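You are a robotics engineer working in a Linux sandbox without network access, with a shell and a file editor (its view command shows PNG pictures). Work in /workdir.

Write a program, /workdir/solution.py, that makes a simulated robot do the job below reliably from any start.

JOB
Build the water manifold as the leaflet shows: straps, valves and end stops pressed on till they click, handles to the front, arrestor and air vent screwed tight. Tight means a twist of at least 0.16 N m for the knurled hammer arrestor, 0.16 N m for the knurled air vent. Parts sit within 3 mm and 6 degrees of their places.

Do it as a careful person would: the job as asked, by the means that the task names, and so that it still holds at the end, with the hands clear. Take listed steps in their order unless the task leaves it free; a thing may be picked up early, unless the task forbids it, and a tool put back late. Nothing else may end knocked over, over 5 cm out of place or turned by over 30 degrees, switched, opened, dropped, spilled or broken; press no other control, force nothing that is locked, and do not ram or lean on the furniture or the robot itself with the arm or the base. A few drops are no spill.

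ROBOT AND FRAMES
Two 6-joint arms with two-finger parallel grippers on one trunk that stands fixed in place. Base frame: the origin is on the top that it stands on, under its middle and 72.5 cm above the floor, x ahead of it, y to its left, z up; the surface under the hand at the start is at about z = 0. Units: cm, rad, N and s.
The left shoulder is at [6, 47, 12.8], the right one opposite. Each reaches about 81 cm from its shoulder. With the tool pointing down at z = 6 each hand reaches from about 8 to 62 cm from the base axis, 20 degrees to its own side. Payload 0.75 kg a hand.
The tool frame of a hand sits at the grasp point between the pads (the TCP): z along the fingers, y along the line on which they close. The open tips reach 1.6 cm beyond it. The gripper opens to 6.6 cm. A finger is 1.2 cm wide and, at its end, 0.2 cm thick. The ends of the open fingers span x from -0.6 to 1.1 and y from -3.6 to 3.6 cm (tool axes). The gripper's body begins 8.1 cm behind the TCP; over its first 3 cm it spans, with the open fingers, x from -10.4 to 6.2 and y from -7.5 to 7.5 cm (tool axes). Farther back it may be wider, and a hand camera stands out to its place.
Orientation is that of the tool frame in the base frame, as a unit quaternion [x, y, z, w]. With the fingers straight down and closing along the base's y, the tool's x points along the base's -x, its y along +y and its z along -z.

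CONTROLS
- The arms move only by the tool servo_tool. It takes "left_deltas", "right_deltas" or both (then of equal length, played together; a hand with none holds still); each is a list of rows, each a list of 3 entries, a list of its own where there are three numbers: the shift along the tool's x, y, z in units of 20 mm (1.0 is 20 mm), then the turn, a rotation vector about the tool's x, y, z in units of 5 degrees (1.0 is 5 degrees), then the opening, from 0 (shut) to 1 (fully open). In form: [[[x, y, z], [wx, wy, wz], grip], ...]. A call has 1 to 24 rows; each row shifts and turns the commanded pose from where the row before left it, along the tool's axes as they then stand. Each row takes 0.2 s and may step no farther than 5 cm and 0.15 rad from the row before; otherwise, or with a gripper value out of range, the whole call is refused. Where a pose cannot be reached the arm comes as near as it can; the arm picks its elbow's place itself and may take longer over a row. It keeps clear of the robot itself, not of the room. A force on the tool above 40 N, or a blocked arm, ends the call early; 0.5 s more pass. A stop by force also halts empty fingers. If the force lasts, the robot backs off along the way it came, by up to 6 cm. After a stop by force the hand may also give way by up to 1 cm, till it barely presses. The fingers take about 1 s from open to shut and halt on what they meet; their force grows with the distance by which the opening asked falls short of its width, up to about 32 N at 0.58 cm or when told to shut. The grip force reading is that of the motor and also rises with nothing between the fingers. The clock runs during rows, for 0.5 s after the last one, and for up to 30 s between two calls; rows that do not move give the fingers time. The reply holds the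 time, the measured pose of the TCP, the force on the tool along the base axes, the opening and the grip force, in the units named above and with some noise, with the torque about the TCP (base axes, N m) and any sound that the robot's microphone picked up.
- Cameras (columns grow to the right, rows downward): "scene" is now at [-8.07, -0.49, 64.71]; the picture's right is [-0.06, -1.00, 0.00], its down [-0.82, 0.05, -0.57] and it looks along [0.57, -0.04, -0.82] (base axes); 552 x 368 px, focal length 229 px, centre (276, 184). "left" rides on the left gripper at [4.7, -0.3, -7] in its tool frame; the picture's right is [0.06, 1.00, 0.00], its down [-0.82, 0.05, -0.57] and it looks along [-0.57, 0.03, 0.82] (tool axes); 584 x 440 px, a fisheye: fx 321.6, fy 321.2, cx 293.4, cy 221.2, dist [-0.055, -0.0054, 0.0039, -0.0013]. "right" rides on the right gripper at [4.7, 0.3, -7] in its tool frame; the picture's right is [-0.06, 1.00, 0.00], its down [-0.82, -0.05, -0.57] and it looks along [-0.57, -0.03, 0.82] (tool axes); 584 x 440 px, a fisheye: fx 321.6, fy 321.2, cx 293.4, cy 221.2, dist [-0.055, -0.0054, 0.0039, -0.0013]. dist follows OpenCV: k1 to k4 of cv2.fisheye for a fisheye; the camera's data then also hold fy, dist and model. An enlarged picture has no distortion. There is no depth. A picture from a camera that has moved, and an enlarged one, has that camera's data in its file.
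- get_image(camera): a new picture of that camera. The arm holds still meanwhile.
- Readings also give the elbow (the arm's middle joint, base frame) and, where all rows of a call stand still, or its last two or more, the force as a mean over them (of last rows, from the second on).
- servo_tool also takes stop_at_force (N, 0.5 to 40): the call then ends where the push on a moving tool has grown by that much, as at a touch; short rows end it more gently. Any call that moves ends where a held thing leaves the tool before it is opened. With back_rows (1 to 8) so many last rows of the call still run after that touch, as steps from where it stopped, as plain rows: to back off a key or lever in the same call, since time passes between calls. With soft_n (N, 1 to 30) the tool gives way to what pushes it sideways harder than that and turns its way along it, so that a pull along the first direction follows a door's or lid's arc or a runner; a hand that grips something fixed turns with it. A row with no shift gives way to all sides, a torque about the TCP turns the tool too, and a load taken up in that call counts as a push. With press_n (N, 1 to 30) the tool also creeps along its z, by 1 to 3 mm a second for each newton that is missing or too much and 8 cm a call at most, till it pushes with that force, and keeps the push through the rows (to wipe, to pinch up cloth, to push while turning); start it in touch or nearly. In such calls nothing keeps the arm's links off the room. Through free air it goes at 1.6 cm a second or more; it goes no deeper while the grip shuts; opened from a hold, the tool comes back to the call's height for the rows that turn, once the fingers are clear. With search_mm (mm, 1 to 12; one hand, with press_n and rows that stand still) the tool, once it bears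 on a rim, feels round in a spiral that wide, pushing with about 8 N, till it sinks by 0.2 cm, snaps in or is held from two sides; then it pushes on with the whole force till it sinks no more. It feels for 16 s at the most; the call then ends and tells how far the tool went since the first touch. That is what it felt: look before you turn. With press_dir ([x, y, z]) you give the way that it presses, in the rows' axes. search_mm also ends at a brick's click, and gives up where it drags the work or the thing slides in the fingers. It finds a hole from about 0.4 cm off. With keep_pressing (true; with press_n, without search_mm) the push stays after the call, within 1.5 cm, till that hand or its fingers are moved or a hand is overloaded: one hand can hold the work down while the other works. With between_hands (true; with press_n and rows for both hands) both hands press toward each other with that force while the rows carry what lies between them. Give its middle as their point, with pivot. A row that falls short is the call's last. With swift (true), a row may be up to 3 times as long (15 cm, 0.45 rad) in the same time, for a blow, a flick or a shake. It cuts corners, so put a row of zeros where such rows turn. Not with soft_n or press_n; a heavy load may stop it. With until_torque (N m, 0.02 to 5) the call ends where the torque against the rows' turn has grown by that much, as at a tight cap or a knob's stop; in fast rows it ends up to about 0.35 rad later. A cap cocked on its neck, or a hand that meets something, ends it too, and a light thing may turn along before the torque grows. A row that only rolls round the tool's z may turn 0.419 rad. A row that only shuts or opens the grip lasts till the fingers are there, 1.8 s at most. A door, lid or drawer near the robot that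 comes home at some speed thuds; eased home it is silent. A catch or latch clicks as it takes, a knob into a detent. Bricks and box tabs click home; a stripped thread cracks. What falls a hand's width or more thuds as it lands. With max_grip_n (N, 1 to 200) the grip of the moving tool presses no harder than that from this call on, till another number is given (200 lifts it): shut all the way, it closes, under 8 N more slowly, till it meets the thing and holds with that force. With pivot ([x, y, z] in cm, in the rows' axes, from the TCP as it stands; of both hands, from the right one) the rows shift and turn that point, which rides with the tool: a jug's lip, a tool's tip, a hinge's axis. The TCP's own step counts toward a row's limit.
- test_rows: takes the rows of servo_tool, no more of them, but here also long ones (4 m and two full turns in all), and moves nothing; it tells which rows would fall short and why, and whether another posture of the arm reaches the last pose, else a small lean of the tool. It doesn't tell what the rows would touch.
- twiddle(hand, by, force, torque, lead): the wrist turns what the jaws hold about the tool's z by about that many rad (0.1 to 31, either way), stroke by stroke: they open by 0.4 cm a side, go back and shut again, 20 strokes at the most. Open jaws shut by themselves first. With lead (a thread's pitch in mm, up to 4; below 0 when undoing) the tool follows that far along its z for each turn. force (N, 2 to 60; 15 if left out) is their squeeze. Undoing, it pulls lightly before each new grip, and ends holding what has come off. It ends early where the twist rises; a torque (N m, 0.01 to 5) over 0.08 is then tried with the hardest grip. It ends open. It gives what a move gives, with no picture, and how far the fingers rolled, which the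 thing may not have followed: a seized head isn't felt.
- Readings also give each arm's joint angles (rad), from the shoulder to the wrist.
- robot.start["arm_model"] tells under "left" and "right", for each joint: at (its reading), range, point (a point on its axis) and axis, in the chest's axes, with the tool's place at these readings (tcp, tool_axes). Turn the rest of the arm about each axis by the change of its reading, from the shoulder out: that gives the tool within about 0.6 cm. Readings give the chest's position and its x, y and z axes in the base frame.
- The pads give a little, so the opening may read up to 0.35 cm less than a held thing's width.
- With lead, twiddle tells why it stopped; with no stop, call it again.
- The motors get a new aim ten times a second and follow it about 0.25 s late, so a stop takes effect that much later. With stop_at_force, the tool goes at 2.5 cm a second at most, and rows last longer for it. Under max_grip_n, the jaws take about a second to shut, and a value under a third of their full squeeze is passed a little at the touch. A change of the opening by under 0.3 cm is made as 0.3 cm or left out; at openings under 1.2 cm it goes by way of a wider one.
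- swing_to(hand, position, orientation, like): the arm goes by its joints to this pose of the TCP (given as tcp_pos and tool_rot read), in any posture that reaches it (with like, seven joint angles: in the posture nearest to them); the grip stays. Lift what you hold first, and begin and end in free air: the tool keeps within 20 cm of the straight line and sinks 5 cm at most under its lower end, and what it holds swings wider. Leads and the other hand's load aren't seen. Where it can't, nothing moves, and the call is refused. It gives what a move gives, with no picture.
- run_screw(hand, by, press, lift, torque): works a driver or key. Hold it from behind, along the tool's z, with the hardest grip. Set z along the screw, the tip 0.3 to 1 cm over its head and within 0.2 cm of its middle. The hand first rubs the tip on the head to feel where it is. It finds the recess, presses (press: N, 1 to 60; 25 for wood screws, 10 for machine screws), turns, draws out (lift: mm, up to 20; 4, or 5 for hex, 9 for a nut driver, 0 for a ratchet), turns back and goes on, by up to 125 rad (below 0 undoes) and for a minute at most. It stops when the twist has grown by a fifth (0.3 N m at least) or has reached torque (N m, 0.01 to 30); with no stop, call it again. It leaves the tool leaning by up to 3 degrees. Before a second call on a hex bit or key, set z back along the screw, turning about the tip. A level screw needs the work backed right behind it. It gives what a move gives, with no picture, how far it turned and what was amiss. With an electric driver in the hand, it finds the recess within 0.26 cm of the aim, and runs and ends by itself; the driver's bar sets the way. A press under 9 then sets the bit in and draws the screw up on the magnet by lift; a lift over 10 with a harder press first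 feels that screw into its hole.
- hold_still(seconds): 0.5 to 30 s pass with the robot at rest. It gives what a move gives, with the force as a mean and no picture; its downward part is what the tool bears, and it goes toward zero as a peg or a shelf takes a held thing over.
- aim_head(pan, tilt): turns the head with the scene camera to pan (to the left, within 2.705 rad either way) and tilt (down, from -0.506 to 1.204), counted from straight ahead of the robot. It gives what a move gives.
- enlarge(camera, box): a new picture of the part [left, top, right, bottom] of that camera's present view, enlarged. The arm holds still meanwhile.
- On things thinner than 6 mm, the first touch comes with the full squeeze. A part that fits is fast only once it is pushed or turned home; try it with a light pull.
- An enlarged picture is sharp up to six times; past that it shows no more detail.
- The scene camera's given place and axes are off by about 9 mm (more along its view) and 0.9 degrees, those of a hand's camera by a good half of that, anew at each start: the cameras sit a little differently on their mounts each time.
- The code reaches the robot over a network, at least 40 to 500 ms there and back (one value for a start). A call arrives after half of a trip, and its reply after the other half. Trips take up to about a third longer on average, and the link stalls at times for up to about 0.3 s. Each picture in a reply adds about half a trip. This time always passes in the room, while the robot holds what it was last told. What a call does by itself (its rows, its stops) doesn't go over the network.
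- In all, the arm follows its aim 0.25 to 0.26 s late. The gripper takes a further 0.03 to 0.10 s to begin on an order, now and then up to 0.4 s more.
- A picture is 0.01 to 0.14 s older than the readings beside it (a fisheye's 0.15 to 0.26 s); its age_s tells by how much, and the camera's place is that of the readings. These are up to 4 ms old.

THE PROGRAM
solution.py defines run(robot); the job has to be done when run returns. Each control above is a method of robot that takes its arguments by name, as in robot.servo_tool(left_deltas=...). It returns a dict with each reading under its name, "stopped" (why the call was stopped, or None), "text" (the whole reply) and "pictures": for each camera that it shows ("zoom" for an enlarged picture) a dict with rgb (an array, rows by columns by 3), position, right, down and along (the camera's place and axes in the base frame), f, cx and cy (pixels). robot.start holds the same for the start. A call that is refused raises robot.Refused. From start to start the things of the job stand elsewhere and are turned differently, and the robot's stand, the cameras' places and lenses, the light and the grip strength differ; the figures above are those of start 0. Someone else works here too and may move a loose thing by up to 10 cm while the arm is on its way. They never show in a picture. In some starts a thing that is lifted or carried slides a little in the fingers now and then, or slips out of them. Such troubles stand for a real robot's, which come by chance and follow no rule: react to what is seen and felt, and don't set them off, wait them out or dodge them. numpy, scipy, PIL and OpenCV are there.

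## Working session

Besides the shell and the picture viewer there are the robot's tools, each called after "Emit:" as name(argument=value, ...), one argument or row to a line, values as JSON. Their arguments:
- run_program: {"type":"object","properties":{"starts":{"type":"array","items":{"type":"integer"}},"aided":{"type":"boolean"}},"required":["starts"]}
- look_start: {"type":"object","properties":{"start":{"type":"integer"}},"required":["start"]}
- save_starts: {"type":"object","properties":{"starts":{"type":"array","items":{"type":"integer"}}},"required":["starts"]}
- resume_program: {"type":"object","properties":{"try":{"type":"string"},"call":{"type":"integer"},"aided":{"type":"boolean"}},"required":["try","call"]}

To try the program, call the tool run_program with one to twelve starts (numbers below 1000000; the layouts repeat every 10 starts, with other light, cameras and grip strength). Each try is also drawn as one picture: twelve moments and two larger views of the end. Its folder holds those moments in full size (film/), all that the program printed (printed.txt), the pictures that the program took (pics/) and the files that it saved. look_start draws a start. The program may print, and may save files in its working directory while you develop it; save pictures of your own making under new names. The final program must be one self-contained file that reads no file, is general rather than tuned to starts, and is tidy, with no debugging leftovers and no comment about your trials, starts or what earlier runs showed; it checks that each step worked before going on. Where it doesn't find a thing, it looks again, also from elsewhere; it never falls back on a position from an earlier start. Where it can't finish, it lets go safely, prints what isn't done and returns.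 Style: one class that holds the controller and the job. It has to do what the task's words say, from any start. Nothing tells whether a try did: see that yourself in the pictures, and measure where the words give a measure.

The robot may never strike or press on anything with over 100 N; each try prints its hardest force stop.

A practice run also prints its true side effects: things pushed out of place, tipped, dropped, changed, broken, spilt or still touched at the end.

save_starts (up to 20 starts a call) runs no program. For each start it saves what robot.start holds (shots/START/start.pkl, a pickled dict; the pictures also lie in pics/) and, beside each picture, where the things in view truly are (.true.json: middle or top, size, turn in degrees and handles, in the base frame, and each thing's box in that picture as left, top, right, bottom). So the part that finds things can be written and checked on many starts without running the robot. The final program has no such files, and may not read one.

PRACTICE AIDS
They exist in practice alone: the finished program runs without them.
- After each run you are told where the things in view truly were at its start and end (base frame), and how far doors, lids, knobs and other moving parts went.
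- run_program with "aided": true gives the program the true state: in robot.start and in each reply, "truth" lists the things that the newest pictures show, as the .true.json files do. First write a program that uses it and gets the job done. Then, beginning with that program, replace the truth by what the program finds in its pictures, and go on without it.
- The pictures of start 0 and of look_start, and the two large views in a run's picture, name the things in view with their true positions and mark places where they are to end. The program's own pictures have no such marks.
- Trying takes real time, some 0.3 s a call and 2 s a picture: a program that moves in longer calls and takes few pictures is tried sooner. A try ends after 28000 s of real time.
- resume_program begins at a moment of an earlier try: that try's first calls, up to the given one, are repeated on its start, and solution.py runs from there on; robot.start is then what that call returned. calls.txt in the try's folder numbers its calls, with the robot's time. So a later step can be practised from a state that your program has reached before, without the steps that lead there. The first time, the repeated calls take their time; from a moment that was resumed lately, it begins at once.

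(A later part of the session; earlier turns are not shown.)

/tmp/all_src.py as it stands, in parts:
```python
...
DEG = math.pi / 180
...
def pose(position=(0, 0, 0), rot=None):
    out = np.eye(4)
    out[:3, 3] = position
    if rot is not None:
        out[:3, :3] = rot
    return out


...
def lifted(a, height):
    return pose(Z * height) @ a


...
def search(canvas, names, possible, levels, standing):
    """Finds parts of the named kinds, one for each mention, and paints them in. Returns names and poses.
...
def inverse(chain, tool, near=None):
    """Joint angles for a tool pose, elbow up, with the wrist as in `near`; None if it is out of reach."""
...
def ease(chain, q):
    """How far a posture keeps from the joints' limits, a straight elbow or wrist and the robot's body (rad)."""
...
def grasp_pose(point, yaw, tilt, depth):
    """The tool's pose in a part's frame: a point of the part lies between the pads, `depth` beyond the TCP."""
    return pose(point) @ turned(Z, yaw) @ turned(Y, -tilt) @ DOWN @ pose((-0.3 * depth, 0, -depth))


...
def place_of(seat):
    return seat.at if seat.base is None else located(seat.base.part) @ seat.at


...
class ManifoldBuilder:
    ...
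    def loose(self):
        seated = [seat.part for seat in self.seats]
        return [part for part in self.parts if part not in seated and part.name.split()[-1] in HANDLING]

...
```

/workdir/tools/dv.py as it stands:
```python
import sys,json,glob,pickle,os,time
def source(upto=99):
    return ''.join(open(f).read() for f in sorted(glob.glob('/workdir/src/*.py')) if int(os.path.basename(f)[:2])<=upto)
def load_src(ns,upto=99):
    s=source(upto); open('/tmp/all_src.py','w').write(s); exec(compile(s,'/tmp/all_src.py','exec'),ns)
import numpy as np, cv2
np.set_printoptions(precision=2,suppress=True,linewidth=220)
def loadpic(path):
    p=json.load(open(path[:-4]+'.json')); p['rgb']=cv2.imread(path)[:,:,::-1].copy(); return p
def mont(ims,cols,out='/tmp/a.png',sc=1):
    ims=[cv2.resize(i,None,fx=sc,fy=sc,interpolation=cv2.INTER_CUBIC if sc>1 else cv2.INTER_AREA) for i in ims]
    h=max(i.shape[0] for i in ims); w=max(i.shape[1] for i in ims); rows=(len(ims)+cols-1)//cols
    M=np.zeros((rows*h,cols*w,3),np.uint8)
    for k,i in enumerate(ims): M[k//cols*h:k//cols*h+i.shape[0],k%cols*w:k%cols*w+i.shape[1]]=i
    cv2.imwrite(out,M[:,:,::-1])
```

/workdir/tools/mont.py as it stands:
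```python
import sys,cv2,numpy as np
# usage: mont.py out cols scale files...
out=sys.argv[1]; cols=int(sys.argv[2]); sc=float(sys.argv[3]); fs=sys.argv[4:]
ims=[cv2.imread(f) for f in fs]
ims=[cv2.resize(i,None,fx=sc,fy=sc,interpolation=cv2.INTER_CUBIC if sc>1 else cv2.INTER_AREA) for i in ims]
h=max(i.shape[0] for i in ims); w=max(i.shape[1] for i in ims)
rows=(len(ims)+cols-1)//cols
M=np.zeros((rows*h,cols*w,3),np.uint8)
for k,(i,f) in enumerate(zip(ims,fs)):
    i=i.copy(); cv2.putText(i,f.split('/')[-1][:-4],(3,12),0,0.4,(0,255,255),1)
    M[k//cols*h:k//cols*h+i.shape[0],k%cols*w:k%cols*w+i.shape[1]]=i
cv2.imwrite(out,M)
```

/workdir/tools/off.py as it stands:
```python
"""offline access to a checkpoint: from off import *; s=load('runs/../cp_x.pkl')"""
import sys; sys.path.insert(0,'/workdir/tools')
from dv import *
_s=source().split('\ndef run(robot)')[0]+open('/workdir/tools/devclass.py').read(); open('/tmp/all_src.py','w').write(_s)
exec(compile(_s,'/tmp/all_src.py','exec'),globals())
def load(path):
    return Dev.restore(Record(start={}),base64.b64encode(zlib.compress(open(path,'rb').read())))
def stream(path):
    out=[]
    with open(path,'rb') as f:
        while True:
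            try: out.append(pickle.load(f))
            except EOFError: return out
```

```bash
cd /workdir && R=runs/030_start129; python3 tools/mont.py /tmp/m.png 3 0.85 $R/ov_0044_right.jpg $R/ov_0057_right.jpg $R/ov_0059_right.jpg $R/ov_0070_right.jpg $R/ov_0072_right.jpg $R/ov_0106_right.jpg; awk '/FILL 1 /,/FILL 2/' $R/log.txt | cut -c1-200; awk '/FILL 2/,/FILL 3/' runs/030_start127/log.txt | cut -c1-200
```

```text
[19 63s] FILL 1 blue bar
[19 63s] PICK blue bar [36.14 -8.06 2.37] right cost 0.23 tilt 10 h (0, 0, 2.1) w 2.56 gap 1.8 hid 0  to [21.72 -5.03 2.96]
[21 68s]   look blue_bar 306/0.75  | poor 
[23 72s]   look blue_bar 407/0.67  | poor 
[26 76s]   settled 3 [0.11 0.04 -0.01 0.23 -0.25 -0.17]
[29 80s]   look  load 378/0.68  | poor 
[29 80s]   in hand [-0.06 0.01 0.02 0.08 0.10 -0.07] w 2.57 grip 33.1
[31 84s]   look board 170/0.79 load 356/0.68  | poor 
[33 88s]   look board 164/0.78 load 354/0.68  | poor 
[34 92s]   settled 1 [-0.05 0.04 0.01 -0.02 0.05 0.20]
[39 99s]   press 6  went [0.03 0.12 -0.18 0.23 -0.02 0.02] over 0.04 F [0.1, 0.4, 0.2] w 2.57
[40 100s]   press 6  went [-0.00 -0.00 -0.01 -0.01 0.00 -0.00] over  F [-0.2, -0.6, 4.5] w 2.57
[44 105s]   look board 560/0.76  | poor 
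[44 105s] DONE blue bar misfit 0.09 [-0.02 -0.05 0.03 0.02 -0.14 0.03] 302/0.75
[44 105s] FILL 2 red bar
[42 105s] FILL 2 red bar
[42 105s] PICK red bar [29.96 -3.31 2.34] right cost 2.52 tilt 20 h (0, 0, 3.9) w 1.54 gap 1.8 hid 1  to [12.96 -4.76 2.91]
[44 111s]   look red_bar 267/0.73  | poor 
[46 115s]   look red_bar 244/0.69  | poor 
[47 118s]   settled 1 [0.05 -0.08 0.16 -0.17 0.15 -0.09]
[50 122s]   look  load 247/0.62  | poor 
[50 122s]   in hand [0.05 0.02 0.12 0.27 0.09 -0.28] w 1.52 grip 33.4
[52 127s]   look board 62/0.54 load 226/0.64  | poor blue_bar:32/0.40
[54 130s]   look board 62/0.54 load 226/0.64  | poor blue_bar:32/0.40
[54 130s] SETBACK the board is not where it was thought to be
[62 141s] SURVEY 2s missing [] poor 
[62 141s] FILL 2 red bar
[65 154s]   look board 74/0.63 load 229/0.63  | poor 
[67 157s]   look board 74/0.63 load 229/0.63  | poor 
[67 157s] SETBACK the board is not where it was thought to be
[75 168s] SURVEY 2s missing [] poor 
[75 168s] PUT DOWN red bar
[77 176s]   look  load 252/0.67  | poor 
[79 179s]   look  load 253/0.64  | poor arrestor:21/0.34
[80 181s]   settled 1 [0.08 0.00 0.01 -0.00 -0.24 0.13]
[82 184s]   press 3  went [0.12 0.13 -0.59 0.20 -0.20 -0.01] over -2.97 F [-1.5, -0.6, 4.1] w 1.52
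[86 189s]   look red_bar 275/0.60  | poor 
[86 189s] FILL 2 red bar
[86 189s] PICK red bar [38.20 -35.96 2.36] right cost 2.51 tilt 20 h (0, 0, 3.9) w 1.54 gap 1.8 hid 1  to [12.92 -4.87 2.92]
[88 193s]   look red_bar 269/0.61  | poor 
[90 196s]   look red_bar 258/0.57  | poor arrestor:20/0.27
[90 196s]   settled 0 [-0.03 0.01 0.14 -0.03 -0.02 0.45]
[93 202s]   look  load 258/0.65  | poor 
[93 202s]   in hand [0.02 0.01 0.14 -0.10 0.33 0.17] w 1.52 grip 33.0
[96 212s]   look board 60/0.52 load 236/0.63  | poor blue_bar:32/0.36
[98 216s]   look board 60/0.52 load 236/0.63  | poor blue_bar:32/0.36
[98 216s] SETBACK the board is not where it was thought to be
[106 227s] SURVEY 2s missing [] poor 
[106 227s] PUT DOWN red bar
[108 235s]   look  load 259/0.65  | poor 
[110 238s]   look  load 260/0.64  | poor arrestor:21/0.37
[113 243s]   settled 3 [0.02 -0.13 -0.02 -0.31 0.03 0.21]
[115 247s]   press 3  went [0.20 0.14 -0.34 0.17 -0.43 0.21] over -2.96 F [-2.2, -0.6, 4.3] w 1.52
[119 252s]   look red_bar 277/0.61  | poor 
[119 252s] FILL 2 red bar
[119 252s] PICK red bar [38.21 -35.90 2.36] right cost 2.51 tilt 20 h (0, 0, 3.9) w 1.54 gap 1.8 hid 1  to [12.91 -4.88 2.93]
[121 255s]   look red_bar 272/0.62  | poor 
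[123 258s]   look red_bar 264/0.56  | poor arrestor:17/0.25
[124 260s]   settled 1 [0.12 0.01 0.13 -0.13 -0.38 -0.10]
[127 264s]   look  load 263/0.66  | poor 
[127 264s]   in hand [-0.05 -0.11 0.14 -0.26 0.28 -0.20] w 1.52 grip 32.8
[130 275s]   look board 54/0.53 load 244/0.62  | poor blue_bar:27/0.37
[132 279s]   look board 37/0.42 load 246/0.65  | poor blue_bar:17/0.11
[133 281s]   settled 1 [0.03 -0.01 -0.00 -0.07 -0.10 0.03]
[138 289s]   press 6  went [-0.00 0.09 -0.46 0.18 0.31 -0.20] over 0.01 F [0.7, -0.4, 1.5] w 1.52
[139 291s]   press 6  went [-0.00 0.00 -0.00 0.05 -0.04 -0.01] over  F [-0.1, -1.2, 4.7] w 1.52
[143 296s]   look board 461/0.74  | poor 
[143 296s] DONE red bar misfit 0.10 [0.00 0.04 0.03 -0.12 -0.20 -0.04] 261/0.81
[143 296s] FILL 3 strap
[655 1396s] FILL 20 red pipe
[655 1396s] PICK red pipe [35.21 18.64 4.95] left cost 0.14 tilt 20 h (0, 0, 5.5) w 1.54 gap 1.8 hid 1  to [13.20 5.89 9.60]
[657 1404s]   look rack 147/0.77 red_pipe 64/0.80  | poor 
[659 1408s]   look rack 186/0.80 red_pipe 94/0.81  | poor 
[659 1408s]   settled 0 [0.07 -0.02 0.01 -0.14 0.00 0.34]
[662 1414s]   look  load 116/0.66  | poor 
[662 1414s]   in hand [-0.04 -0.02 -0.02 -0.59 -0.34 0.05] w 1.42 grip 32.9
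[665 1422s]   look board 538/0.65 load 64/0.49  | poor blue_bar:28/0.45 red_pipe:64/0.49 blue_valve:14/0.45
[667 1427s]   look board 518/0.65 load 78/0.56  | poor blue_bar:31/0.47 blue_valve:23/0.37
[670 1433s]   settled 3 [-0.05 -0.06 -0.05 0.31 0.03 0.09]
[672 1436s]   press 10  went [-0.02 0.11 -2.30 -1.27 -0.31 0.05] over -0.11 F [0.3, -1.0, 8.0] w 1.42
[673 1438s]   press 12  went [0.02 0.02 -0.01 -0.63 0.21 0.20] over  F [0.6, 0.3, 12.6] w 1.42
[677 1444s]   look board 625/0.66  | poor blue_valve:50/0.48
[677 1444s] DONE red pipe misfit 0.13 [0.02 0.02 -0.12 0.40 -0.11 0.00] 33/0.68
```

View /tmp/m.png

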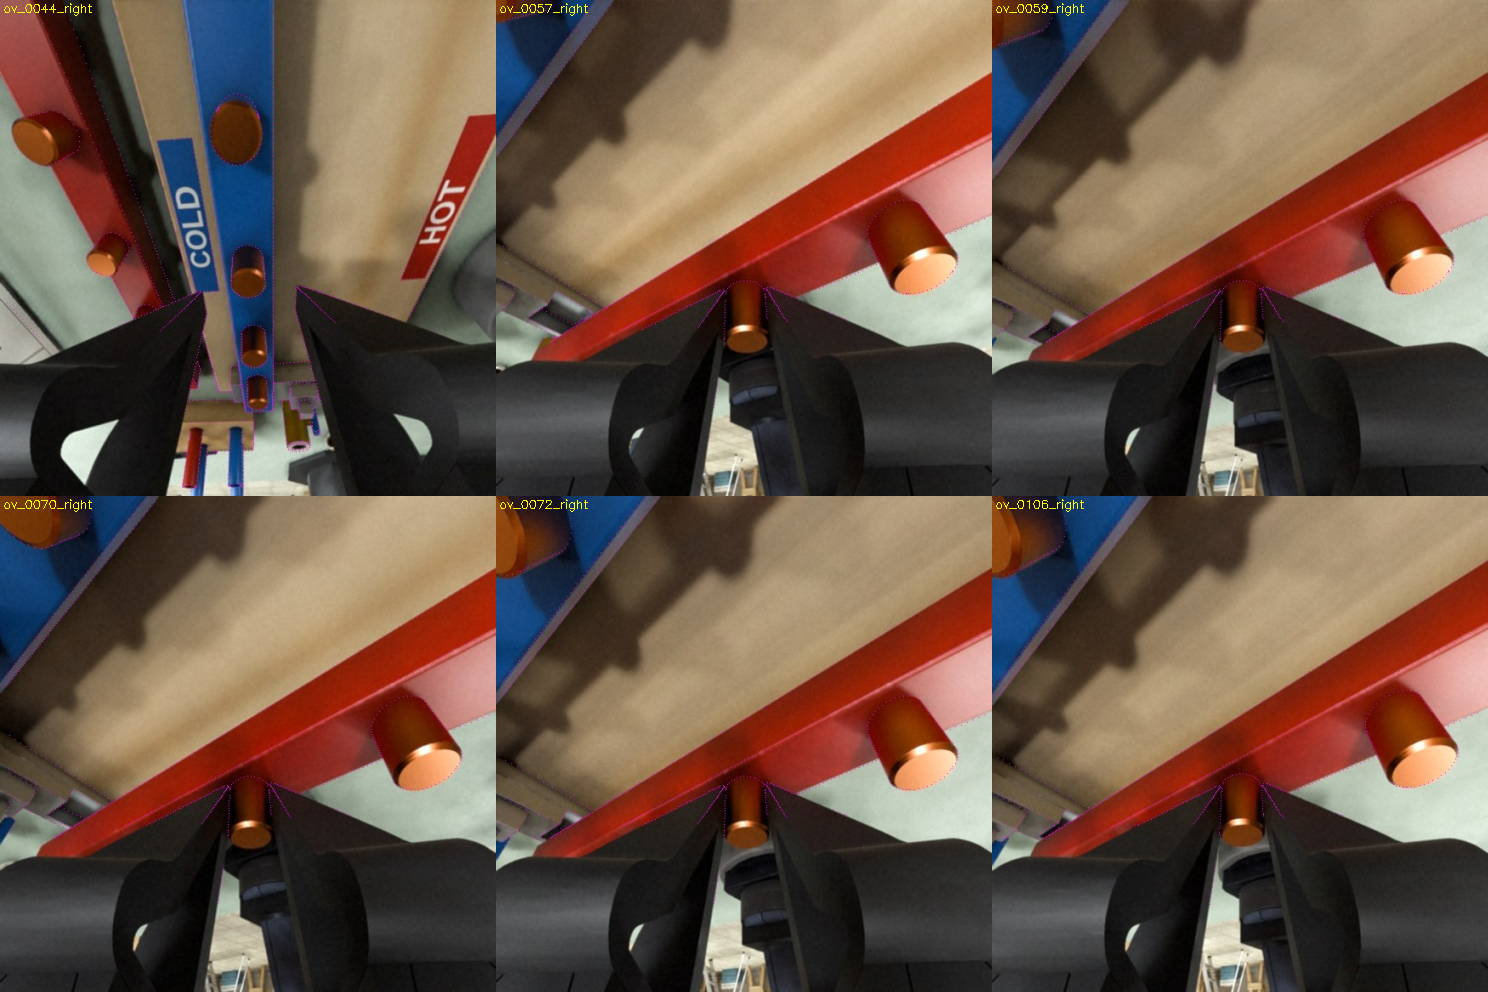

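```bash
cd /workdir && awk '/FILL 7/,/FILL 8/' runs/030_start124/log.txt | cut -c1-200 | head -40; echo; awk '/FILL 8/,/FILL 9/' runs/030_start123/log.txt | cut -c1-200 | head -50; echo; grep -E "BOARD|PICK (vent|arr)|PUT|SETB|tighten" runs/030_start127/log.txt | cut -c1-200; grep -h "tighten" runs/030*/log.txt
```

```text
[209 388s] FILL 7 blue valve
[209 388s] PICK blue valve [24.03 21.77 3.00] left cost 1.39 tilt 30 h (0, 0, 5.3) w 2.68 gap 1.8 hid 0  to [31.77 -10.83 5.49]
[212 402s]   look blue_valve 126/0.80  | poor 
[214 405s]   look blue_valve 200/0.71  | poor 
[215 407s]   settled 1 [-0.04 -0.12 0.07 0.09 -0.40 -0.33]
[218 411s]   look  load 197/0.64  | poor 
[218 411s]   in hand [0.06 0.05 -0.12 -0.66 0.73 0.33] w 2.59 grip 32.0
[220 416s]   look board 377/0.56 load 196/0.63  | poor board:90/0.50 blue_bar:123/0.48 vent:51/0.47
[222 420s]   look board 379/0.54 load 191/0.61  | poor board:87/0.46 blue_bar:136/0.44
[223 423s]   settled 1 [0.01 0.03 -0.11 -0.15 0.04 -0.17]
[225 426s]   press 10  went [0.11 -0.25 -1.96 -0.38 -0.41 -0.11] over 0.57 F [1.6, -0.2, 2.6] w 2.59
[226 428s]   press 26  went [0.08 -0.06 -0.37 -1.51 -1.00 -0.07] over  F [-5.8, 14.7, 20.0] w 2.59
[227 430s]   press 26  went [0.15 -0.15 -0.20 -0.55 -0.62 -0.24] over  F [-4.5, 13.9, 22.1] w 2.59
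[228 431s]   press 30  went [0.21 -0.22 -0.33 -1.20 -0.56 0.03] over  F [-2.2, 13.0, 25.4] w 2.59
[229 433s]   > servo_tool  heard: snap snap
[229 433s]   press 30  went [0.40 -0.36 -1.01 -1.18 -0.55 -0.26] over  F [1.4, 5.7, 23.8] w 2.27
[233 438s]   look board 538/0.60  | poor board:61/0.39 blue_bar:123/0.48 vent:50/0.45
[233 438s] SETBACK the handle of the blue valve is not to the front
[240 445s] SURVEY 1s missing [] poor 
[240 445s] FILL 7 blue valve
[242 452s]   look board 616/0.63  | poor blue_bar:94/0.50
[244 455s]   look board 572/0.54  | poor board:98/0.47 blue_bar:109/0.48 vent:45/0.48
[246 458s]   settled 2 [0.00 0.09 0.07 0.05 0.10 -0.21]
[248 461s]   > servo_tool  heard: pop pop
[252 465s]   settled 5 [-0.04 0.06 0.10 0.10 -0.14 -0.12]
[254 467s]   > servo_tool  heard: snap snap
[256 469s]   look board 601/0.61  | poor blue_bar:108/0.49
[256 469s] DONE blue valve misfit 0.22 [0.04 -0.01 0.19 0.48 0.03 -0.33] 109/0.67
[256 469s] FILL 8 blue valve

[244 480s] FILL 8 blue valve
[244 480s] PICK blue valve [20.23 26.88 3.00] left cost 0.37 tilt 10 h (0, 0, 4.4) w 2.68 gap 1.8 hid 0  to [31.28 -4.46 5.50]
[246 486s]   look blue_valve 120/0.74  | poor 
[248 489s]   look blue_valve 191/0.70  | poor 
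[248 489s]   settled 0 [-0.09 -0.04 0.09 0.01 -0.18 0.43]
[251 494s]   look  load 174/0.66  | poor 
[251 494s]   in hand [-0.06 -0.14 0.05 0.31 -0.01 0.10] w 2.6 grip 32.8
[252 498s]   > servo_tool stopped in row 7 (left hand): the held thing left the tool; the commanded pose is now the measured one  
[253 499s] SETBACK the arm was stopped on its way
[253 499s]   forget blue valve [26.95 12.08 12.90] 174/0.66
[261 506s]   found blue valve [20.31 15.52 1.14] up 0.0 yaw -89
[261 506s] SURVEY 3s missing [] poor 
[261 506s] FILL 8 blue valve
[261 506s] PICK blue valve [13.98 6.36 3.00] right cost 1.42 tilt 20 h (0, 0, 4.4) w 2.68 gap 1.8 hid 1  to [31.25 -4.49 5.51]
[264 522s]   look blue_valve 106/0.73  | poor blue_valve:21/0.41
[266 525s]   look blue_valve 162/0.70  | poor 
[266 525s]   settled 0 [0.09 0.05 0.06 0.05 -0.01 0.04]
[269 530s]   look  load 169/0.60  | poor blue_valve:17/0.31
[269 530s]   in hand [-0.00 0.07 -0.09 -0.14 0.02 0.10] w 2.6 grip 33.1
[271 534s]   look board 563/0.64 load 163/0.62  | poor 
[273 538s]   look board 465/0.59 load 163/0.56  | poor arrestor:14/0.40
[274 542s]   settled 1 [-0.05 0.03 -0.14 -0.12 0.17 0.18]
[276 545s]   press 10  went [-0.06 -0.00 -2.19 0.63 -0.35 -0.03] over 0.16 F [2.4, 1.6, 7.5] w 2.57
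[277 547s]   > servo_tool  heard: snap snap
[277 547s]   press 26  went [-0.00 -0.01 -0.17 1.63 -0.74 0.29] over  F [-2.0, -6.6, 23.2] w 2.6
[281 552s]   look board 665/0.65  | poor 
[281 552s] DONE blue valve misfit 0.31 [0.01 0.02 0.25 -0.77 0.28 -0.00] 113/0.55
[281 552s] FILL 9 blue valve

[54 130s] SETBACK the board is not where it was thought to be
[67 157s] SETBACK the board is not where it was thought to be
[75 168s] PUT DOWN red bar
[98 216s] SETBACK the board is not where it was thought to be
[106 227s] PUT DOWN red bar
[214 444s] BOARD shift [0.46 -0.17 0.00] moved [0.40 -0.20 -0.00 0.06 0.13 0.64]
[214 444s] PICK vent [31.18 -39.40 3.58] right cost 0.82 tilt -0 h (0, 0, 4.6) w 3.56 gap 1.8 hid 1  to [13.55 -15.92 5.69]
[260 547s]   tighten 0.20 T 0.44 True
[264 552s] BOARD shift [0.46 -0.17 0.00] moved [0.00 0.00 0.00 0.00 0.00 0.00]
[264 552s] PICK arrestor [31.82 -30.36 1.48] right cost 1.61 tilt 50 h (0, 0, 7.5) w 2.66 gap 1.8 hid 0  to [32.00 -30.00 0.00]
[272 570s] PUT DOWN arrestor
[284 597s] BOARD shift [0.46 -0.17 0.00] moved [0.00 0.00 0.00 0.00 0.00 0.00]
[284 597s] PICK arrestor [32.12 -30.06 5.34] right cost 0.00 tilt -0 h (0, 0, 7.5) w 2.66 gap 1.8 hid 1  to [21.63 -15.91 5.75]
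[331 696s]   tighten 0.12 T 0.42 True
[204 371s]   tighten 0.27 T 0.49 True
[255 463s]   tighten 0.33 T 0.56 True
[171 301s]   tighten 0.12 T 0.48 True
[221 386s]   tighten 0.05 T 0.44 True
[162 322s]   tighten 0.27 T 0.5 True
[215 421s]   tighten 0.41 T 0.51 True
[155 297s]   tighten 0.19 T 0.45 True
[205 384s]   tighten 0.06 T 0.44 True
[171 388s]   tighten 0.13 T 0.39 True
[222 496s]   tighten 0.33 T 0.48 True
[260 547s]   tighten 0.20 T 0.44 True
[331 696s]   tighten 0.12 T 0.42 True
[150 275s]   tighten 0.19 T 0.68 True
[198 359s]   tighten 0.05 T 0.4 True
```

```bash
cd /workdir && awk '/FILL 5/,/FILL 6/' runs/030_start127/log.txt | cut -c1-200 | head -60; grep -n "pop" runs/0{2,3}*/log.txt | cut -c1-150 | head -20; grep -h "heard" runs/030*/log.txt | sed 's/.*heard: //' | sort | uniq -c
```

```text
[191 395s] FILL 5 vent
[195 416s]   look board 624/0.77  | poor 
[197 420s]   look board 511/0.69  | poor 
[200 425s]   settled 3 [-0.10 0.02 -0.02 0.15 0.28 -0.15]
[214 444s]   look board 633/0.75  | poor 
[214 444s] BOARD shift [0.46 -0.17 0.00] moved [0.40 -0.20 -0.00 0.06 0.13 0.64]
[214 444s] PICK vent [31.18 -39.40 3.58] right cost 0.82 tilt -0 h (0, 0, 4.6) w 3.56 gap 1.8 hid 1  to [13.55 -15.92 5.69]
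[217 456s]   look vent 104/0.68  | poor end_stop:38/0.49
[219 459s]   look vent 183/0.65  | poor 
[219 459s]   settled 0 [0.01 -0.06 -0.15 -0.03 0.13 -0.06]
[222 464s]   look  load 176/0.69  | poor 
[222 464s]   in hand [0.04 -0.05 -0.18 0.06 0.40 -0.15] w 3.5 grip 33.5
[224 470s]   look board 284/0.65 load 167/0.64  | poor 
[226 473s]   look board 235/0.69 load 168/0.62  | poor blue_bar:66/0.43
[227 477s]   settled 1 [-0.02 -0.04 -0.05 -0.13 0.18 -0.08]
[229 480s]   press 6  went [-0.09 0.00 -0.85 0.16 -0.10 0.24] over 0.53 F [1.0, -1.1, 5.2] w 3.5
[233 487s]   look board 492/0.64  | poor blue_bar:66/0.47
[233 487s]   settled 0 [-0.04 -0.06 -0.15 0.45 0.28 0.00]
[235 495s]   stroke 4.88 T 0.07
[239 501s]   look board 491/0.64  | poor blue_bar:67/0.45
[239 501s]   settled 0 [-0.01 -0.01 -0.12 0.99 0.02 0.00]
[241 509s]   stroke 4.89 T 0.06
[245 515s]   look board 473/0.63  | poor blue_bar:60/0.45
[247 519s]   settled 2 [0.02 0.03 0.03 0.13 -0.11 -0.40]
[249 526s]   stroke 4.87 T 0.08
[253 532s]   look board 481/0.63  | poor blue_bar:60/0.42
[254 535s]   settled 1 [-0.02 -0.06 -0.09 0.10 -0.03 0.35]
[256 541s]   > servo_tool stopped in row 17 (right hand): the torque grew by the amount asked; the commanded pose is now the measured one  
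[257 542s]   stroke 4.29 T 0.08
[260 547s]   tighten 0.20 T 0.44 True
[264 552s]   look board 540/0.70  | poor 
[264 552s] DONE vent misfit 0.06 [-0.03 -0.02 0.03 0.12 0.13 0.00] 101/0.70
[264 552s] FILL 6 arrestor
runs/030_start124/log.txt:163:[248 461s]   > servo_tool  heard: pop pop
      1 pop pop
     40 snap snap
```

```bash
cd /workdir && python3 - <<'E'
import glob,re
for f in sorted(glob.glob('runs/030*/log.txt'))+sorted(glob.glob('runs/029*/log.txt')):
    cur=None; out=[]
    for l in open(f):
        if 'FILL' in l: cur=dict(name=l.split('FILL')[1].strip(),p=[],pick='')
        elif 'PICK' in l and cur: m=re.search(r'(left|right) cost (\S+) tilt (\S+) h \(.*?, .*?, (.*?)\).*hid (\d)',l); cur['pick']=' '.join(m.groups())
        elif ' press ' in l and cur:
            m=re.search(r'press (\d+).*F \[(.*?)\] w (\S+)',l); F=[float(x) for x in m.group(2).split(',')]
            cur['p'].append(f"{m.group(1)}:{(F[0]**2+F[1]**2)**.5:.0f}/{F[2]:.0f}")
        elif 'DONE' in l and cur and ('valve' in l or 'stop' in l or 'strap' in l): print(f[5:17],cur['name'],cur['pick'],*cur['p'])
        elif 'SETBACK the handle' in l: print(f[5:17],cur['name'],cur['pick'],*cur['p'],'HANDLE')
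E
```

```text
030_start121 3 strap right 0.94 10 1.5 0 10:2/10
030_start121 4 strap left 0.96 10 1.5 0 10:4/12 26:12/28
030_start121 7 blue valve left 1.42 20 5.3 0 10:4/6 26:12/19 26:14/25
030_start121 8 blue valve left 0.11 20 4.4 0 10:1/8 10:11/11 26:19/24
030_start121 9 blue valve left 0.95 -10 4.4 0 10:1/14 26:9/23
030_start122 3 strap right 1.50 -0 1.5 0 10:2/10
030_start122 4 strap left 0.96 10 1.5 0 10:3/9 26:14/28
030_start122 7 blue valve left 1.64 30 5.3 0 10:2/8 26:18/22 26:21/26 30:24/29
030_start122 8 blue valve left 0.38 20 4.4 0 10:1/8 26:15/22 26:17/22
030_start122 9 blue valve left 0.24 10 4.4 0 10:3/13 26:10/22
030_start123 3 strap right 0.97 10 1.5 0 10:2/9
030_start123 4 strap left 0.96 10 1.5 0 10:4/13 26:13/27
030_start123 7 blue valve left 1.57 30 5.3 0 10:4/7 26:15/18 26:14/21
030_start123 8 blue valve right 1.42 20 4.4 1 10:3/8 26:7/23
030_start124 3 strap right 0.96 10 1.5 0 10:0/10
030_start124 4 strap left 1.05 10 1.5 0 10:2/13 26:12/28
030_start124 7 blue valve left 1.39 30 5.3 0 10:2/3 26:16/20 26:15/22 30:13/25 30:6/24 HANDLE
030_start124 7 blue valve 
030_start124 8 blue valve left 1.55 20 5.7 0 10:1/8 26:6/18 26:9/26 30:13/30 30:16/32
030_start124 9 blue valve left 0.70 -0 5.3 0 3:2/8 10:3/7 26:8/23
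030_start126 3 strap right 0.95 10 1.5 0 10:3/10
030_start126 4 strap left 0.97 10 1.5 0 10:6/13 26:13/25
030_start126 7 blue valve left 1.84 30 5.3 0 10:3/9 26:17/22 26:13/24
030_start126 8 blue valve left 1.50 20 4.4 1 10:4/8 26:8/20
030_start126 9 blue valve left 1.47 30 4.4 1 10:2/12 26:7/23 26:9/27
030_start127 3 strap right 0.97 10 1.5 0 10:4/9
030_start127 4 strap left 1.28 10 1.5 0 10:1/12 26:7/29
030_start127 7 blue valve left 1.86 20 5.7 0 10:2/8 26:5/18 26:5/26 30:10/32
030_start127 8 blue valve left 0.67 -10 4.4 0 10:3/9 10:5/-2 26:10/21 26:11/24 30:14/31
030_start127 9 blue valve left 1.16 20 4.4 1 10:1/12 26:5/25
030_start127 10 blue valve left 2.20 30 4.4 1 10:3/14 26:3/24
030_start127 11 red valve right 1.97 30 4.4 1 10:5/7 26:9/22
030_start127 12 red valve right 2.12 30 4.4 1 10:6/11 26:15/22
030_start127 13 end stop right 0.95 20 2.4 0 10:8/13 26:4/6 26:16/30
030_start127 14 end stop right 1.73 10 2.4 1 10:5/14
030_start128 3 strap right 0.94 10 1.5 0 10:4/9
030_start128 4 strap left 1.01 -0 1.5 0 10:0/13 26:7/27
030_start128 7 blue valve left 1.52 30 5.3 0 10:3/5 26:10/18 26:11/24
030_start128 8 blue valve left 0.13 20 4.4 0 10:2/11 26:11/25
030_start128 9 blue valve left 0.25 10 4.4 0 10:1/12 26:7/23Traceback (most recent call last):
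  File "<stdin>", line 6, in <module>
AttributeError: 'NoneType' object has no attribute 'groups'
```

```bash
cd /workdir && ls exp runs; grep -rhi "press\|crept" runs/01*/printed.txt runs/01*/log.txt 2>/dev/null | cut -c1-250 | head -20; sed -n 195,215p runs/030_start127/calls.txt | cut -c1-250; cat src/40_arm*
```

```text
exp:
e1.py
e10.py
e11.py
e12.py
e13.py
e14.py
e2.py
e3.py
e4.py
e5.py
e6.py
e7.py
e8.py
e9.py
lib.py

runs:
002_start0
003_start1
003_start2
003_start3
003_start4
003_start5
003_start6
003_start7
003_start8
003_start9
004_start0
005_start0
006_start0
007_start0
008_start0
009_start10
009_start11
009_start12
009_start13
009_start14
009_start15
009_start16
009_start17
009_start18
009_start19
010_start0
011_start0
012_start0
013_start0
014_start0
015_start0
016_start0
017_start0
018_start0
019_start0
020_start0
021_start0
022_start0
023_start0
024_start0
025_start0
026_start0
027_start7
028_start100
028_start101
028_start102
028_start103
028_start104
028_start105
028_start106
028_start108
028_start109
028_start7
029_start110
029_start115
030_start121
030_start122
030_start123
030_start124
030_start126
030_start127
030_start128
030_start129
[49 86s] press left tcp [27.52 -0.79  4.93] ('off', [0.02, -0.02, 0.13, -0.2, -0.01, 0.01]) F [-4.9  9.3  6.7] T [-0.01, -0.07, 0.05] w 2.55 31.4
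[79 121s] press6 right tcp [36.04  0.06  6.57] ('off', [-0.0, 0.27, 1.13, 0.95, -0.43, 0.07]) F [0.8 1.5 4.5] T [-0.3, 0.15, 0.01] w 2.55 32.2
[84 124s] press6 right tcp [36.07 -0.39  5.37] ('off', [0.04, 0.01, 0.01, -0.02, -0.2, 0.01]) F [-4.1 -7.6  3.7] T [0.13, 0.12, 0.03] w 2.55 32.0
[113 159s] press8 left tcp [32.23 14.24  7.47] ('off', [0.0, -0.02, 0.18, -0.41, -0.38, -0.09]) F [0.7 0.7 9.2] T [0.0, 0.02, -0.02] w 2.29 32.2
[114 161s] press25 left tcp [32.22 14.25  7.36] ('off', [-0.01, -0.0, 0.08, -0.81, -0.69, -0.09]) F [-4.4  5.9 25.9] T [0.31, 0.37, 0.0] w 2.29 32.2
[111 159s] press25 left tcp [31.94 14.25  8.09] ('off', [-0.02, -0.01, 0.06, -0.55, -0.46, -0.02]) F [-8.1  8.8 23.9] T [0.23, 0.21, -0.01] w 2.29 31.9
[133 189s] press25 right tcp [ 31.84 -15.38   8.  ] ('off', [0.09, 0.01, -0.06, 0.44, -0.44, -0.53]) F [-6.8 -6.6 24. ] T [-0.3, 0.22, -0.02] w 2.29 32.1
[162 221s] press5 right tcp [ 27.66 -11.04  10.74] ('off', [0.07, 0.03, 0.66, 0.32, -0.08, -0.21]) F [-1.2 -2.2  1.4] T [0.14, -0.06, 0.06] w 3.46 31.9
195 416.7 s enlarge
196 420.2 s servo_tool
197 420.5 s enlarge
198 422.8 s servo_tool
199 424.1 s servo_tool
200 425.4 s servo_tool
201 427.4 s servo_tool
202 428.7 s servo_tool
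203 429.9 s servo_tool
204 431.2 s servo_tool
205 432.4 s servo_tool
206 433.7 s servo_tool
207 434.9 s servo_tool
208 436.2 s servo_tool
209 437.5 s servo_tool
210 438.7 s servo_tool
211 439.9 s swing_to
212 441.6 s servo_tool
213 443.9 s servo_tool
214 444.3 s enlarge
215 453.7 s servo_tool


# ---------------------------------------------------------------- arm kinematics

JOINTS = [0, 1, 3, 4, 5, 6]


def make_chain(model, chest):
    """Link lengths, and the signs that turn readings into angles about z, y, y, z, y, z of the upright arm."""
    at, points = np.array(model['at'])[JOINTS], np.array(model['point'])[JOINTS] + chest
    axes = unit(np.array(model['axis'])[JOINTS])
    rot, upright, links = np.eye(3), [], []
    for j, end in enumerate([*points[1:], np.array(model['tcp']) + chest]):
        upright.append(rot.T @ axes[j])
        rot = exp_rot(axes[j] * at[j]) @ rot
        links.append(rot.T @ (end - points[j]))
    sign = np.sign((np.array(upright) * [Z, Y, Y, Z, Y, Z]).sum(1))
    return Record(sign=sign, shoulder=points[1], upper=links[1] * (1, 0, 1), fore=links[2][2] + links[3][2],
                  hand=links[4][2] + links[5][2], zero=np.zeros(6),
                  limits=np.sort(np.array(model['range'])[JOINTS] * sign[:, None], axis=1))


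def spins(axis, angles):
    i, j = (0, 1) if axis == 'z' else (2, 0)
    out = np.zeros(np.shape(angles) + (3, 3))
    out[..., 3 - i - j, 3 - i - j] = 1
    out[..., i, i] = out[..., j, j] = np.cos(angles)
    out[..., j, i] = np.sin(angles)
    out[..., i, j] = -out[..., j, i]
    return out


def forward(chain, q):
    """For joint angles (or an array of them): the tool's pose, the joints' places and their axes."""
    frames = list(itertools.accumulate((spins(a, q[..., j]) for j, a in enumerate('zyyzyz')), np.matmul))
    elbow = chain.shoulder + frames[1] @ chain.upper
    wrist = elbow + frames[2][..., 2] * chain.fore
    tool = np.zeros(q.shape[:-1] + (4, 4))
    tool[..., :3, :3], tool[..., :3, 3], tool[..., 3, 3] = frames[5], wrist + frames[5][..., 2] * chain.hand, 1
    shoulder = np.broadcast_to(chain.shoulder, elbow.shape)
    return (tool, np.stack([shoulder, shoulder, elbow, wrist, wrist, wrist], -2),
            np.stack([f[..., 2 if a == 'z' else 1] for f, a in zip(frames, 'zyyzyz')], -2))


def jacobian(chain, q, point=None):
    """The twist of a point that rides on the tool (the TCP if none is given) per radian of each joint."""
    tool, places, axes = forward(chain, q)
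    return np.c_[np.cross(axes, (tool[:3, 3] if point is None else point) - places), axes].T


def inverse(chain, tool, near=None):
    """Joint angles for a tool pose, elbow up, with the wrist as in `near`; None if it is out of reach."""
    reach = tool[:3, 3] - tool[:3, 2] * chain.hand - chain.shoulder
    upper, span = np.linalg.norm(chain.upper), np.linalg.norm(reach)
    bend = (span ** 2 - upper ** 2 - chain.fore ** 2) / (2 * upper * chain.fore)
    if abs(bend) > 1:
        return None
    bend, crank = math.acos(bend), math.atan2(chain.upper[0], chain.upper[2])
    lean = math.acos(reach[2] / span) - math.atan2(chain.fore * math.sin(bend), upper + chain.fore * math.cos(bend))
    waist = heading(reach)
    rest = (spins('z', waist) @ spins('y', lean + bend)).T @ tool[:3, :3]
    q = np.array([waist, lean - crank, bend + crank, math.atan2(rest[1, 2], rest[0, 2]),
                  math.acos(np.clip(rest[2, 2], -1, 1)), math.atan2(rest[2, 1], -rest[2, 0])])
    if near is None:
        return q
    other = np.r_[q[:3], q[3] + math.pi, -q[4], q[5] + math.pi]
    return min((near + wrap(option - near) for option in (q, other)), key=lambda o: np.abs(o - near).sum())


# ---------------------------------------------------------------- the robot's own shape

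def finger_solid(side):
    """The wedge at the end is exact and can be matched; the frame behind it is only enclosed."""
    return solid(block(BLACK, (-1.53, 1.7), (side * 0.39, side * 2.0), (-2.5, 1.6), ((-0.11, 0.89), (0, side * 0.16))),
                 block(OPAQUE, (-2.4, 3.5), (side * 0.2, side * 2.7), (-5.5, -2.45),
                       ((-1.6, 1.85), (side * 0.3, side * 2.1))),
                 block(OPAQUE, (-2.7, 3.5), (side * 0.2, side * 2.7), (-8.1, -5.5)))


FINGERS = {side: finger_solid(side) for side in (1, -1)}
PALM = solid(block(OPAQUE, (-2.7, 2.7), (-7.5, 7.5), (-11.6, -8.1)), block(OPAQUE, (-4.2, 4.2), (-4.2, 4.2), (-24, -10)),
             block(OPAQUE, (-11.2, -3), (-2.6, 2.6), (-15.2, -9.8)))
LENS = solid(block(OPAQUE, (2.7, 6.3), (-1.4, 1.4), (-9, -6.7)))
UPPER_ARM = solid(block(OPAQUE, (-4, 4), (-5, 5), (-4, 33)), block(OPAQUE, (-4, 10), (-5, 5), (25, 34)))
FOREARM = solid(block(OPAQUE, (-4.2, 4.2), (-4.2, 4.2), (-4, 33)))
PEDESTAL = solid(lathe(OPAQUE, [(0, 12), (2.5, 12), (6, 7), (17, 7)]), block(OPAQUE, (-26, 0), (-8, 8), (0, 4)))
MAST = solid(lathe(OPAQUE, [(0, 6), (2, 6), (7, 3.5)]),
             block(OPAQUE, (-4, 3), (-2.8, 2.8), (0, 50), ((-19, -12.5), (-2.2, 2.2))))


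def hand_shape(tool, width):
    """The solids of a hand, with their poses."""
    return [*[(shape, tool @ pose(Y * side * width / 2)) for side, shape in FINGERS.items()], (PALM, tool), (LENS, tool)]


def arm_shape(chain, q, width):
    tool, places, _ = forward(chain, q)
    return [*hand_shape(tool, width), (UPPER_ARM, pose(places[1], spins('z', q[0]) @ spins('y', q[1]))),
            (FOREARM, pose(places[2], spins('z', q[0]) @ spins('y', q[1] + q[2])))]
```

```bash
cd /workdir/tools && cat > t1.py <<'E'
from off import *
import glob
s=load(glob.glob('/workdir/runs/030_start127/cp_05_*.pkl')[0])
seat=s.seats[5]; part=[p for p in s.loose() if p.name=='vent'][0]
print(place_of(seat)[:3,3], s.arms[1].error[:6])
arm=s.arms[1]
for dx in (0,-0.5,-1,-2,-3):
  for h in (4.6,5.3):
    r=[]
    for yaw in range(0,360,30):
        tool=pose(X*dx)@place_of(seat)@grasp_pose((0,0,h),yaw*DEG,0,0)
        qs=[inverse(arm.chain,t) for t in (tool,lifted(tool,3.5),tool@pose(-Z*5))]
        r.append(min(ease(arm.chain,q) for q in qs))
    print(dx,h,np.round(r,2),np.round(qs[0],2))
print(arm.chain.limits)
E
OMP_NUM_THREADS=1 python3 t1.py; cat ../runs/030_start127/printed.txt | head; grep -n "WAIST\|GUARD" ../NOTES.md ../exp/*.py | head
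```

```text
[ 12.99 -15.7    5.72] [ 0.05  0.01 -0.01 -0.16  0.02  0.01]
0 4.6 [0.05 0.05 0.05 0.05 0.05 0.05 0.05 0.05 0.05 0.05 0.05 0.05] [ 1.35 -0.06  2.07  0.    1.14 -2.83]
0 5.3 [0.05 0.05 0.05 0.05 0.05 0.05 0.05 0.05 0.05 0.05 0.05 0.05] [ 1.35 -0.07  2.05  0.    1.16 -2.83]
-0.5 4.6 [0.01 0.01 0.01 0.01 0.01 0.01 0.01 0.01 0.01 0.01 0.01 0.01] [ 1.37 -0.06  2.07  0.    1.13 -2.82]
-0.5 5.3 [0.01 0.01 0.01 0.01 0.01 0.01 0.01 0.01 0.01 0.01 0.01 0.01] [ 1.37 -0.07  2.05  0.    1.16 -2.82]
-1 4.6 [-0.04 -0.04 -0.04 -0.04 -0.04 -0.04 -0.04 -0.04 -0.04 -0.04 -0.04 -0.04] [ 1.39 -0.06  2.07  0.    1.13 -2.8 ]
-1 5.3 [-0.04 -0.04 -0.04 -0.04 -0.04 -0.04 -0.04 -0.04 -0.04 -0.04 -0.04 -0.04] [ 1.39 -0.07  2.06  0.    1.16 -2.8 ]
-2 4.6 [-0.14 -0.14 -0.14 -0.14 -0.14 -0.14 -0.14 -0.14 -0.14 -0.14 -0.14 -0.14] [ 1.42 -0.07  2.08  0.    1.13 -2.77]
-2 5.3 [-0.14 -0.14 -0.14 -0.14 -0.14 -0.14 -0.14 -0.14 -0.14 -0.14 -0.14 -0.14] [ 1.42 -0.08  2.06  0.    1.16 -2.77]
-3 4.6 [-0.23 -0.23 -0.23 -0.23 -0.23 -0.23 -0.23 -0.23 -0.23 -0.23 -0.23 -0.23] [ 1.45 -0.07  2.08  0.    1.13 -2.74]
-3 5.3 [-0.23 -0.23 -0.23 -0.23 -0.23 -0.23 -0.23 -0.23 -0.23 -0.23 -0.23 -0.23] [ 1.45 -0.08  2.07  0.    1.16 -2.74]
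[[-3.05  3.05]
 [-1.82  1.22]
 [ 0.03  3.11]
 [-3.05  3.05]
 [-1.83  2.2 ]
 [-3.05  3.05]]
red bar: the board is not where it was thought to be
red bar: the board is not where it was thought to be
red bar: the board is not where it was thought to be
The manifold is built.
```

```bash
cd /workdir && cat exp/e14.py | head -60; ls runs/027_start7 runs/028_start7 | head -40; head -c 5000 runs/027_start7/log.txt
```

```text
class Rec(Dev):
    def picture(s,camera,box=None):
        p=super().picture(camera,box); s.rec.append((camera,{k:v for k,v in s.r.items() if k!='truth'},dict(p,rgb=cv2.imencode('.png',p['rgb'])[1]))); return p
    def draw(s,*a): pass
    def seek(s,view,camera):
        s.missing=lambda: [n for n in ManifoldBuilder.missing(s) if n in('board','leaflet')]
        super().seek(view,camera)
def run(robot):
    s=Rec(robot); s.rec=[]
    for arm in s.arms: s.anchor(arm); s.park(arm)
    s.call('aim_head',pan=0,tilt=1.05); s.survey()
    for arm,side in zip(s.arms,(1,-1)):
        for grip,tool in ((OPEN,pose((22,side*14,23))@turned(Z,-side*50*DEG)@DOWN),(3.6,pose((24,side*26,18))@turned(Z,-side*20*DEG)@turned(Y,-20*DEG)@DOWN)):
            arm.grip=grip; s.travel(arm,tool); s.hand_view(arm)
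        arm.grip=OPEN
        for x,y in ((10,15),(18,32),(38,32)):
            t=s.viewpoint(arm,np.array([x,side*y,0.]),0)
            if t is not None:
                try: s.travel(arm,t); s.hand_view(arm)
                except Setback as e: s.say(e)
    st=dict(robot.start); st['pictures']={k:dict(p,rgb=None) for k,p in st['pictures'].items()}
    pickle.dump((st,s.rec),open('rec.pkl','wb'))
runs/027_start7:
calls.txt
cp_01_37.pkl
film
film.png
log.txt
ov_0010_scene.jpg
ov_0023_left.jpg
ov_0028_right.jpg
ov_0033_left.jpg
ov_0037_right.jpg
ov_0039_right.jpg
ov_0041_right.jpg
ov_0046_right.jpg
ov_0048_right.jpg
ov_0050_right.jpg
ov_0061_right.jpg
ov_0068_scene.jpg
ov_0070_right.jpg
ov_0072_right.jpg
ov_0085_scene.jpg
ov_0087_right.jpg
ov_0094_scene.jpg
ov_0096_right.jpg
ov_0098_right.jpg
ov_0105_scene.jpg
ov_0107_right.jpg
ov_0109_right.jpg
ov_0111_right.jpg
ov_0118_scene.jpg
ov_0120_right.jpg
ov_0122_right.jpg
ov_0124_right.jpg
ov_0130_right.jpg
pics
printed.txt
solution.py

runs/028_start7:
calls.txt
[10 10s]   found board [16.70 -6.24 3.35] up 1.0 yaw -90
[10 10s]   found blue bar [35.35 -5.14 2.36] up 1.0 yaw -90
[10 10s]   found red bar [29.10 -4.29 2.36] up 1.0 yaw -87
[10 10s]   found rack [28.95 19.43 1.48] up 1.0 yaw 97
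[10 10s]   found red pipe [34.23 17.62 4.90] up 1.0 yaw 97
[10 10s]   found blue pipe [33.59 22.58 4.90] up 1.0 yaw 97
[10 10s]   found blue pipe [28.63 21.95 4.90] up 1.0 yaw 97
[10 10s]   found blue pipe [23.67 21.31 4.90] up 1.0 yaw 97
[10 10s]   found red pipe [29.27 16.99 4.90] up 1.0 yaw 97
[10 10s]   found blue pipe [24.31 16.35 4.90] up 1.0 yaw 97
[10 10s]   found leaflet [47.63 -4.62 13.05] up 1.0 yaw -91
[10 10s]   found strap [27.38 -46.51 0.69] up 1.0 yaw 8
[10 10s]   found strap [31.03 28.78 0.69] up 1.0 yaw 5
[10 10s]   found arrestor [31.41 -31.00 1.48] up -0.0 yaw 78
[10 10s]   found red valve [10.26 -30.20 3.00] up 1.0 yaw -74
[10 10s]   found red valve [0.15 -28.33 3.00] up 1.0 yaw -58
[10 10s]   found end stop [20.88 -37.21 1.47] up 1.0 yaw 0
[10 10s]   found blue valve [2.03 25.88 3.00] up 1.0 yaw -88
[10 10s]   found blue valve [13.17 25.42 3.00] up 1.0 yaw -121
[10 10s]   found end stop [20.00 -26.82 1.47] up 1.0 yaw 0
[10 10s]   found blue valve [17.52 16.28 3.00] up 1.0 yaw -93
[10 10s]   found blue valve [6.85 18.15 3.00] up 1.0 yaw -83
[10 10s] SURVEY 22s missing ['vent'] poor 
[37 106s]   found vent [9.65 -22.60 1.80] up 0.0 yaw 140
[37 106s] FILL 1 blue bar
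[37 106s] PICK blue bar [35.87 -5.11 2.38] right cost 0.07 tilt -0 h 2.1 w 2.56  to [20.94 -5.58 2.98]
[39 113s]   look blue_bar 322/0.54 moved [0.27 2.46 0.00 0.36 0.02 1.51]  | poor board:35/0.11 red_bar:159/0.21
[41 116s]   look blue_bar 346/0.48  | poor blue_bar:346/0.48 red_bar:79/0.08
[43 120s]   settled 2 [-0.10 -0.09 -0.12 -0.31 0.18 0.01]
[46 123s]   look  load 319/0.63 slid [-0.11 -0.00 0.05 -0.22 4.25 0.08] | poor red_bar:129/0.17
[46 123s]   in hand [0.21 0.00 -0.17 0.13 -4.41 0.20] w 2.55 grip 33.1
[48 127s]   look board 132/0.54 load 301/0.62  | poor red_bar:143/0.22
[50 130s]   look board 107/0.55 load 301/0.62  | poor red_bar:81/0.28
[51 132s]   settled 1 [-0.01 0.08 0.11 0.15 -0.18 0.02]
[56 139s]   press 6  went [-0.00 0.00 -0.03 -0.03 -0.03 0.04] over 0.58 F [0.5, -4.3, 3.7] w 2.55
[57 140s]   press 6  went [-0.01 -0.00 -0.01 -0.00 0.05 0.03] over  F [1.2, -3.5, 3.6] w 2.55
[61 145s]   look board 572/0.51  | poor board:242/0.49 red_bar:156/0.28 rack:15/0.08 blue_valve:14/0.11
[61 145s] SETBACK the blue bar is not home
[68 151s]   forget vent [9.40 -22.88 1.80] 51/0.13
[68 151s] SURVEY 4s missing ['vent'] poor blue_bar:176/0.38
[68 151s] FILL 1 blue bar
[68 151s] PICK blue bar [21.00 -5.61 5.75] right cost 0.05 tilt -0 h 2.1 w 2.56  to [20.90 -5.66 2.97]
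[70 160s]   look board 591/0.55  | poor red_bar:168/0.27 rack:17/0.13 blue_valve:16/0.13
[72 164s]   look board 464/0.47  | poor blue_bar:320/0.45 red_bar:95/0.28
[74 167s]   settled 2 [-0.08 0.00 0.03 0.09 0.00 0.06]
[76 170s]   > servo_tool stopped in row 5 (right hand): the held thing left the tool; the commanded pose is now the measured one  
[77 171s] SETBACK the arm was stopped on its way
[77 171s]   forget blue bar [20.93 -5.81 9.44] 320/0.45
[85 178s]   found blue bar [21.47 -8.67 4.16] up 1.0 yaw -89
[85 178s] SURVEY 9s missing ['vent'] poor 
[85 178s] FILL 1 blue bar
[85 178s] PICK blue bar [21.64 -8.58 4.16] right cost 0.06 tilt -0 h 2.1 w 2.56  to [20.92 -5.70 2.98]
[87 193s]   forget blue bar [21.64 -8.58 4.16] 130/0.63
[87 193s]   found blue bar [20.76 -10.67 4.16] up 1.0 yaw -90
[87 193s]   look blue_bar 0/1.00  | poor red_bar:176/0.24 blue_bar:315/0.35
[87 193s] SETBACK the blue bar is not where it was thought to be
[94 206s]   forget blue bar [21.02 -10.49 4.17] 144/0.11
[94 206s] SURVEY 18s missing ['blue bar', 'vent'] poor 
[96 229s]   found blue bar [21.16 -9.71 4.16] up 1.0 yaw 90
[96 229s] FILL 1 blue bar
[96 229s] PICK blue bar [21.25 -9.82 4.16] right cost 0.17 tilt -0 h 2.1 w 2.56  to [20.92 -5.69 3.00]
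[98 244s]   forget blue bar [21.25 -9.82 4.16] 87/0.47
[98 244s]   found blue bar [20.93 -0.00 4.16] up 1.0 yaw 90
[98 244s]   found vent [21.29 -33.86 3.57] up 1.0 yaw 0
[98 244s]   look blue_bar 0/1.00  | poor board:264/0.32 red_bar:115/0.26 end_stop:14/0.01 blue_bar:182/0.30 vent:27/0.30
[98 244s] SETBACK the blue bar is not where it was thought to be
[105 259s]   forget blue bar [20.48 -0.17 4.17] 135/0.09
[105 259s]   forget vent [21.14 -34.10 3.58] 45/0.07
[105 259s] SURVEY 15s missing ['blue bar', 'vent'] poor 
[107 279s]   found blue bar [21.32 -4.04 4.16] up 1.0 yaw -90
[107 279s] FILL 1 blue bar
[107 279s] PICK blue bar [21.38 -4.43 4.16] right cost 0.05 tilt -0 h 2.1 w 2.56  to [20.92 -5.67 3.01]
[109 302s]   look blue_bar 338/0.43 moved [-0.28 0.01 0.05 0.88 0.07 0.68]  | poor red_bar:162/0.22 rack:21/0.12 blue_bar:338/0.43
[111 304s]   forget blue bar [21.10 -4.46 4.21] 338/0.43
[111 304s]   found blue bar [20.81 5.23 4.16] up 1.0 yaw 91
[111 304s]   look blue_bar 0/1.00  | poor board:187/0.43 re
```

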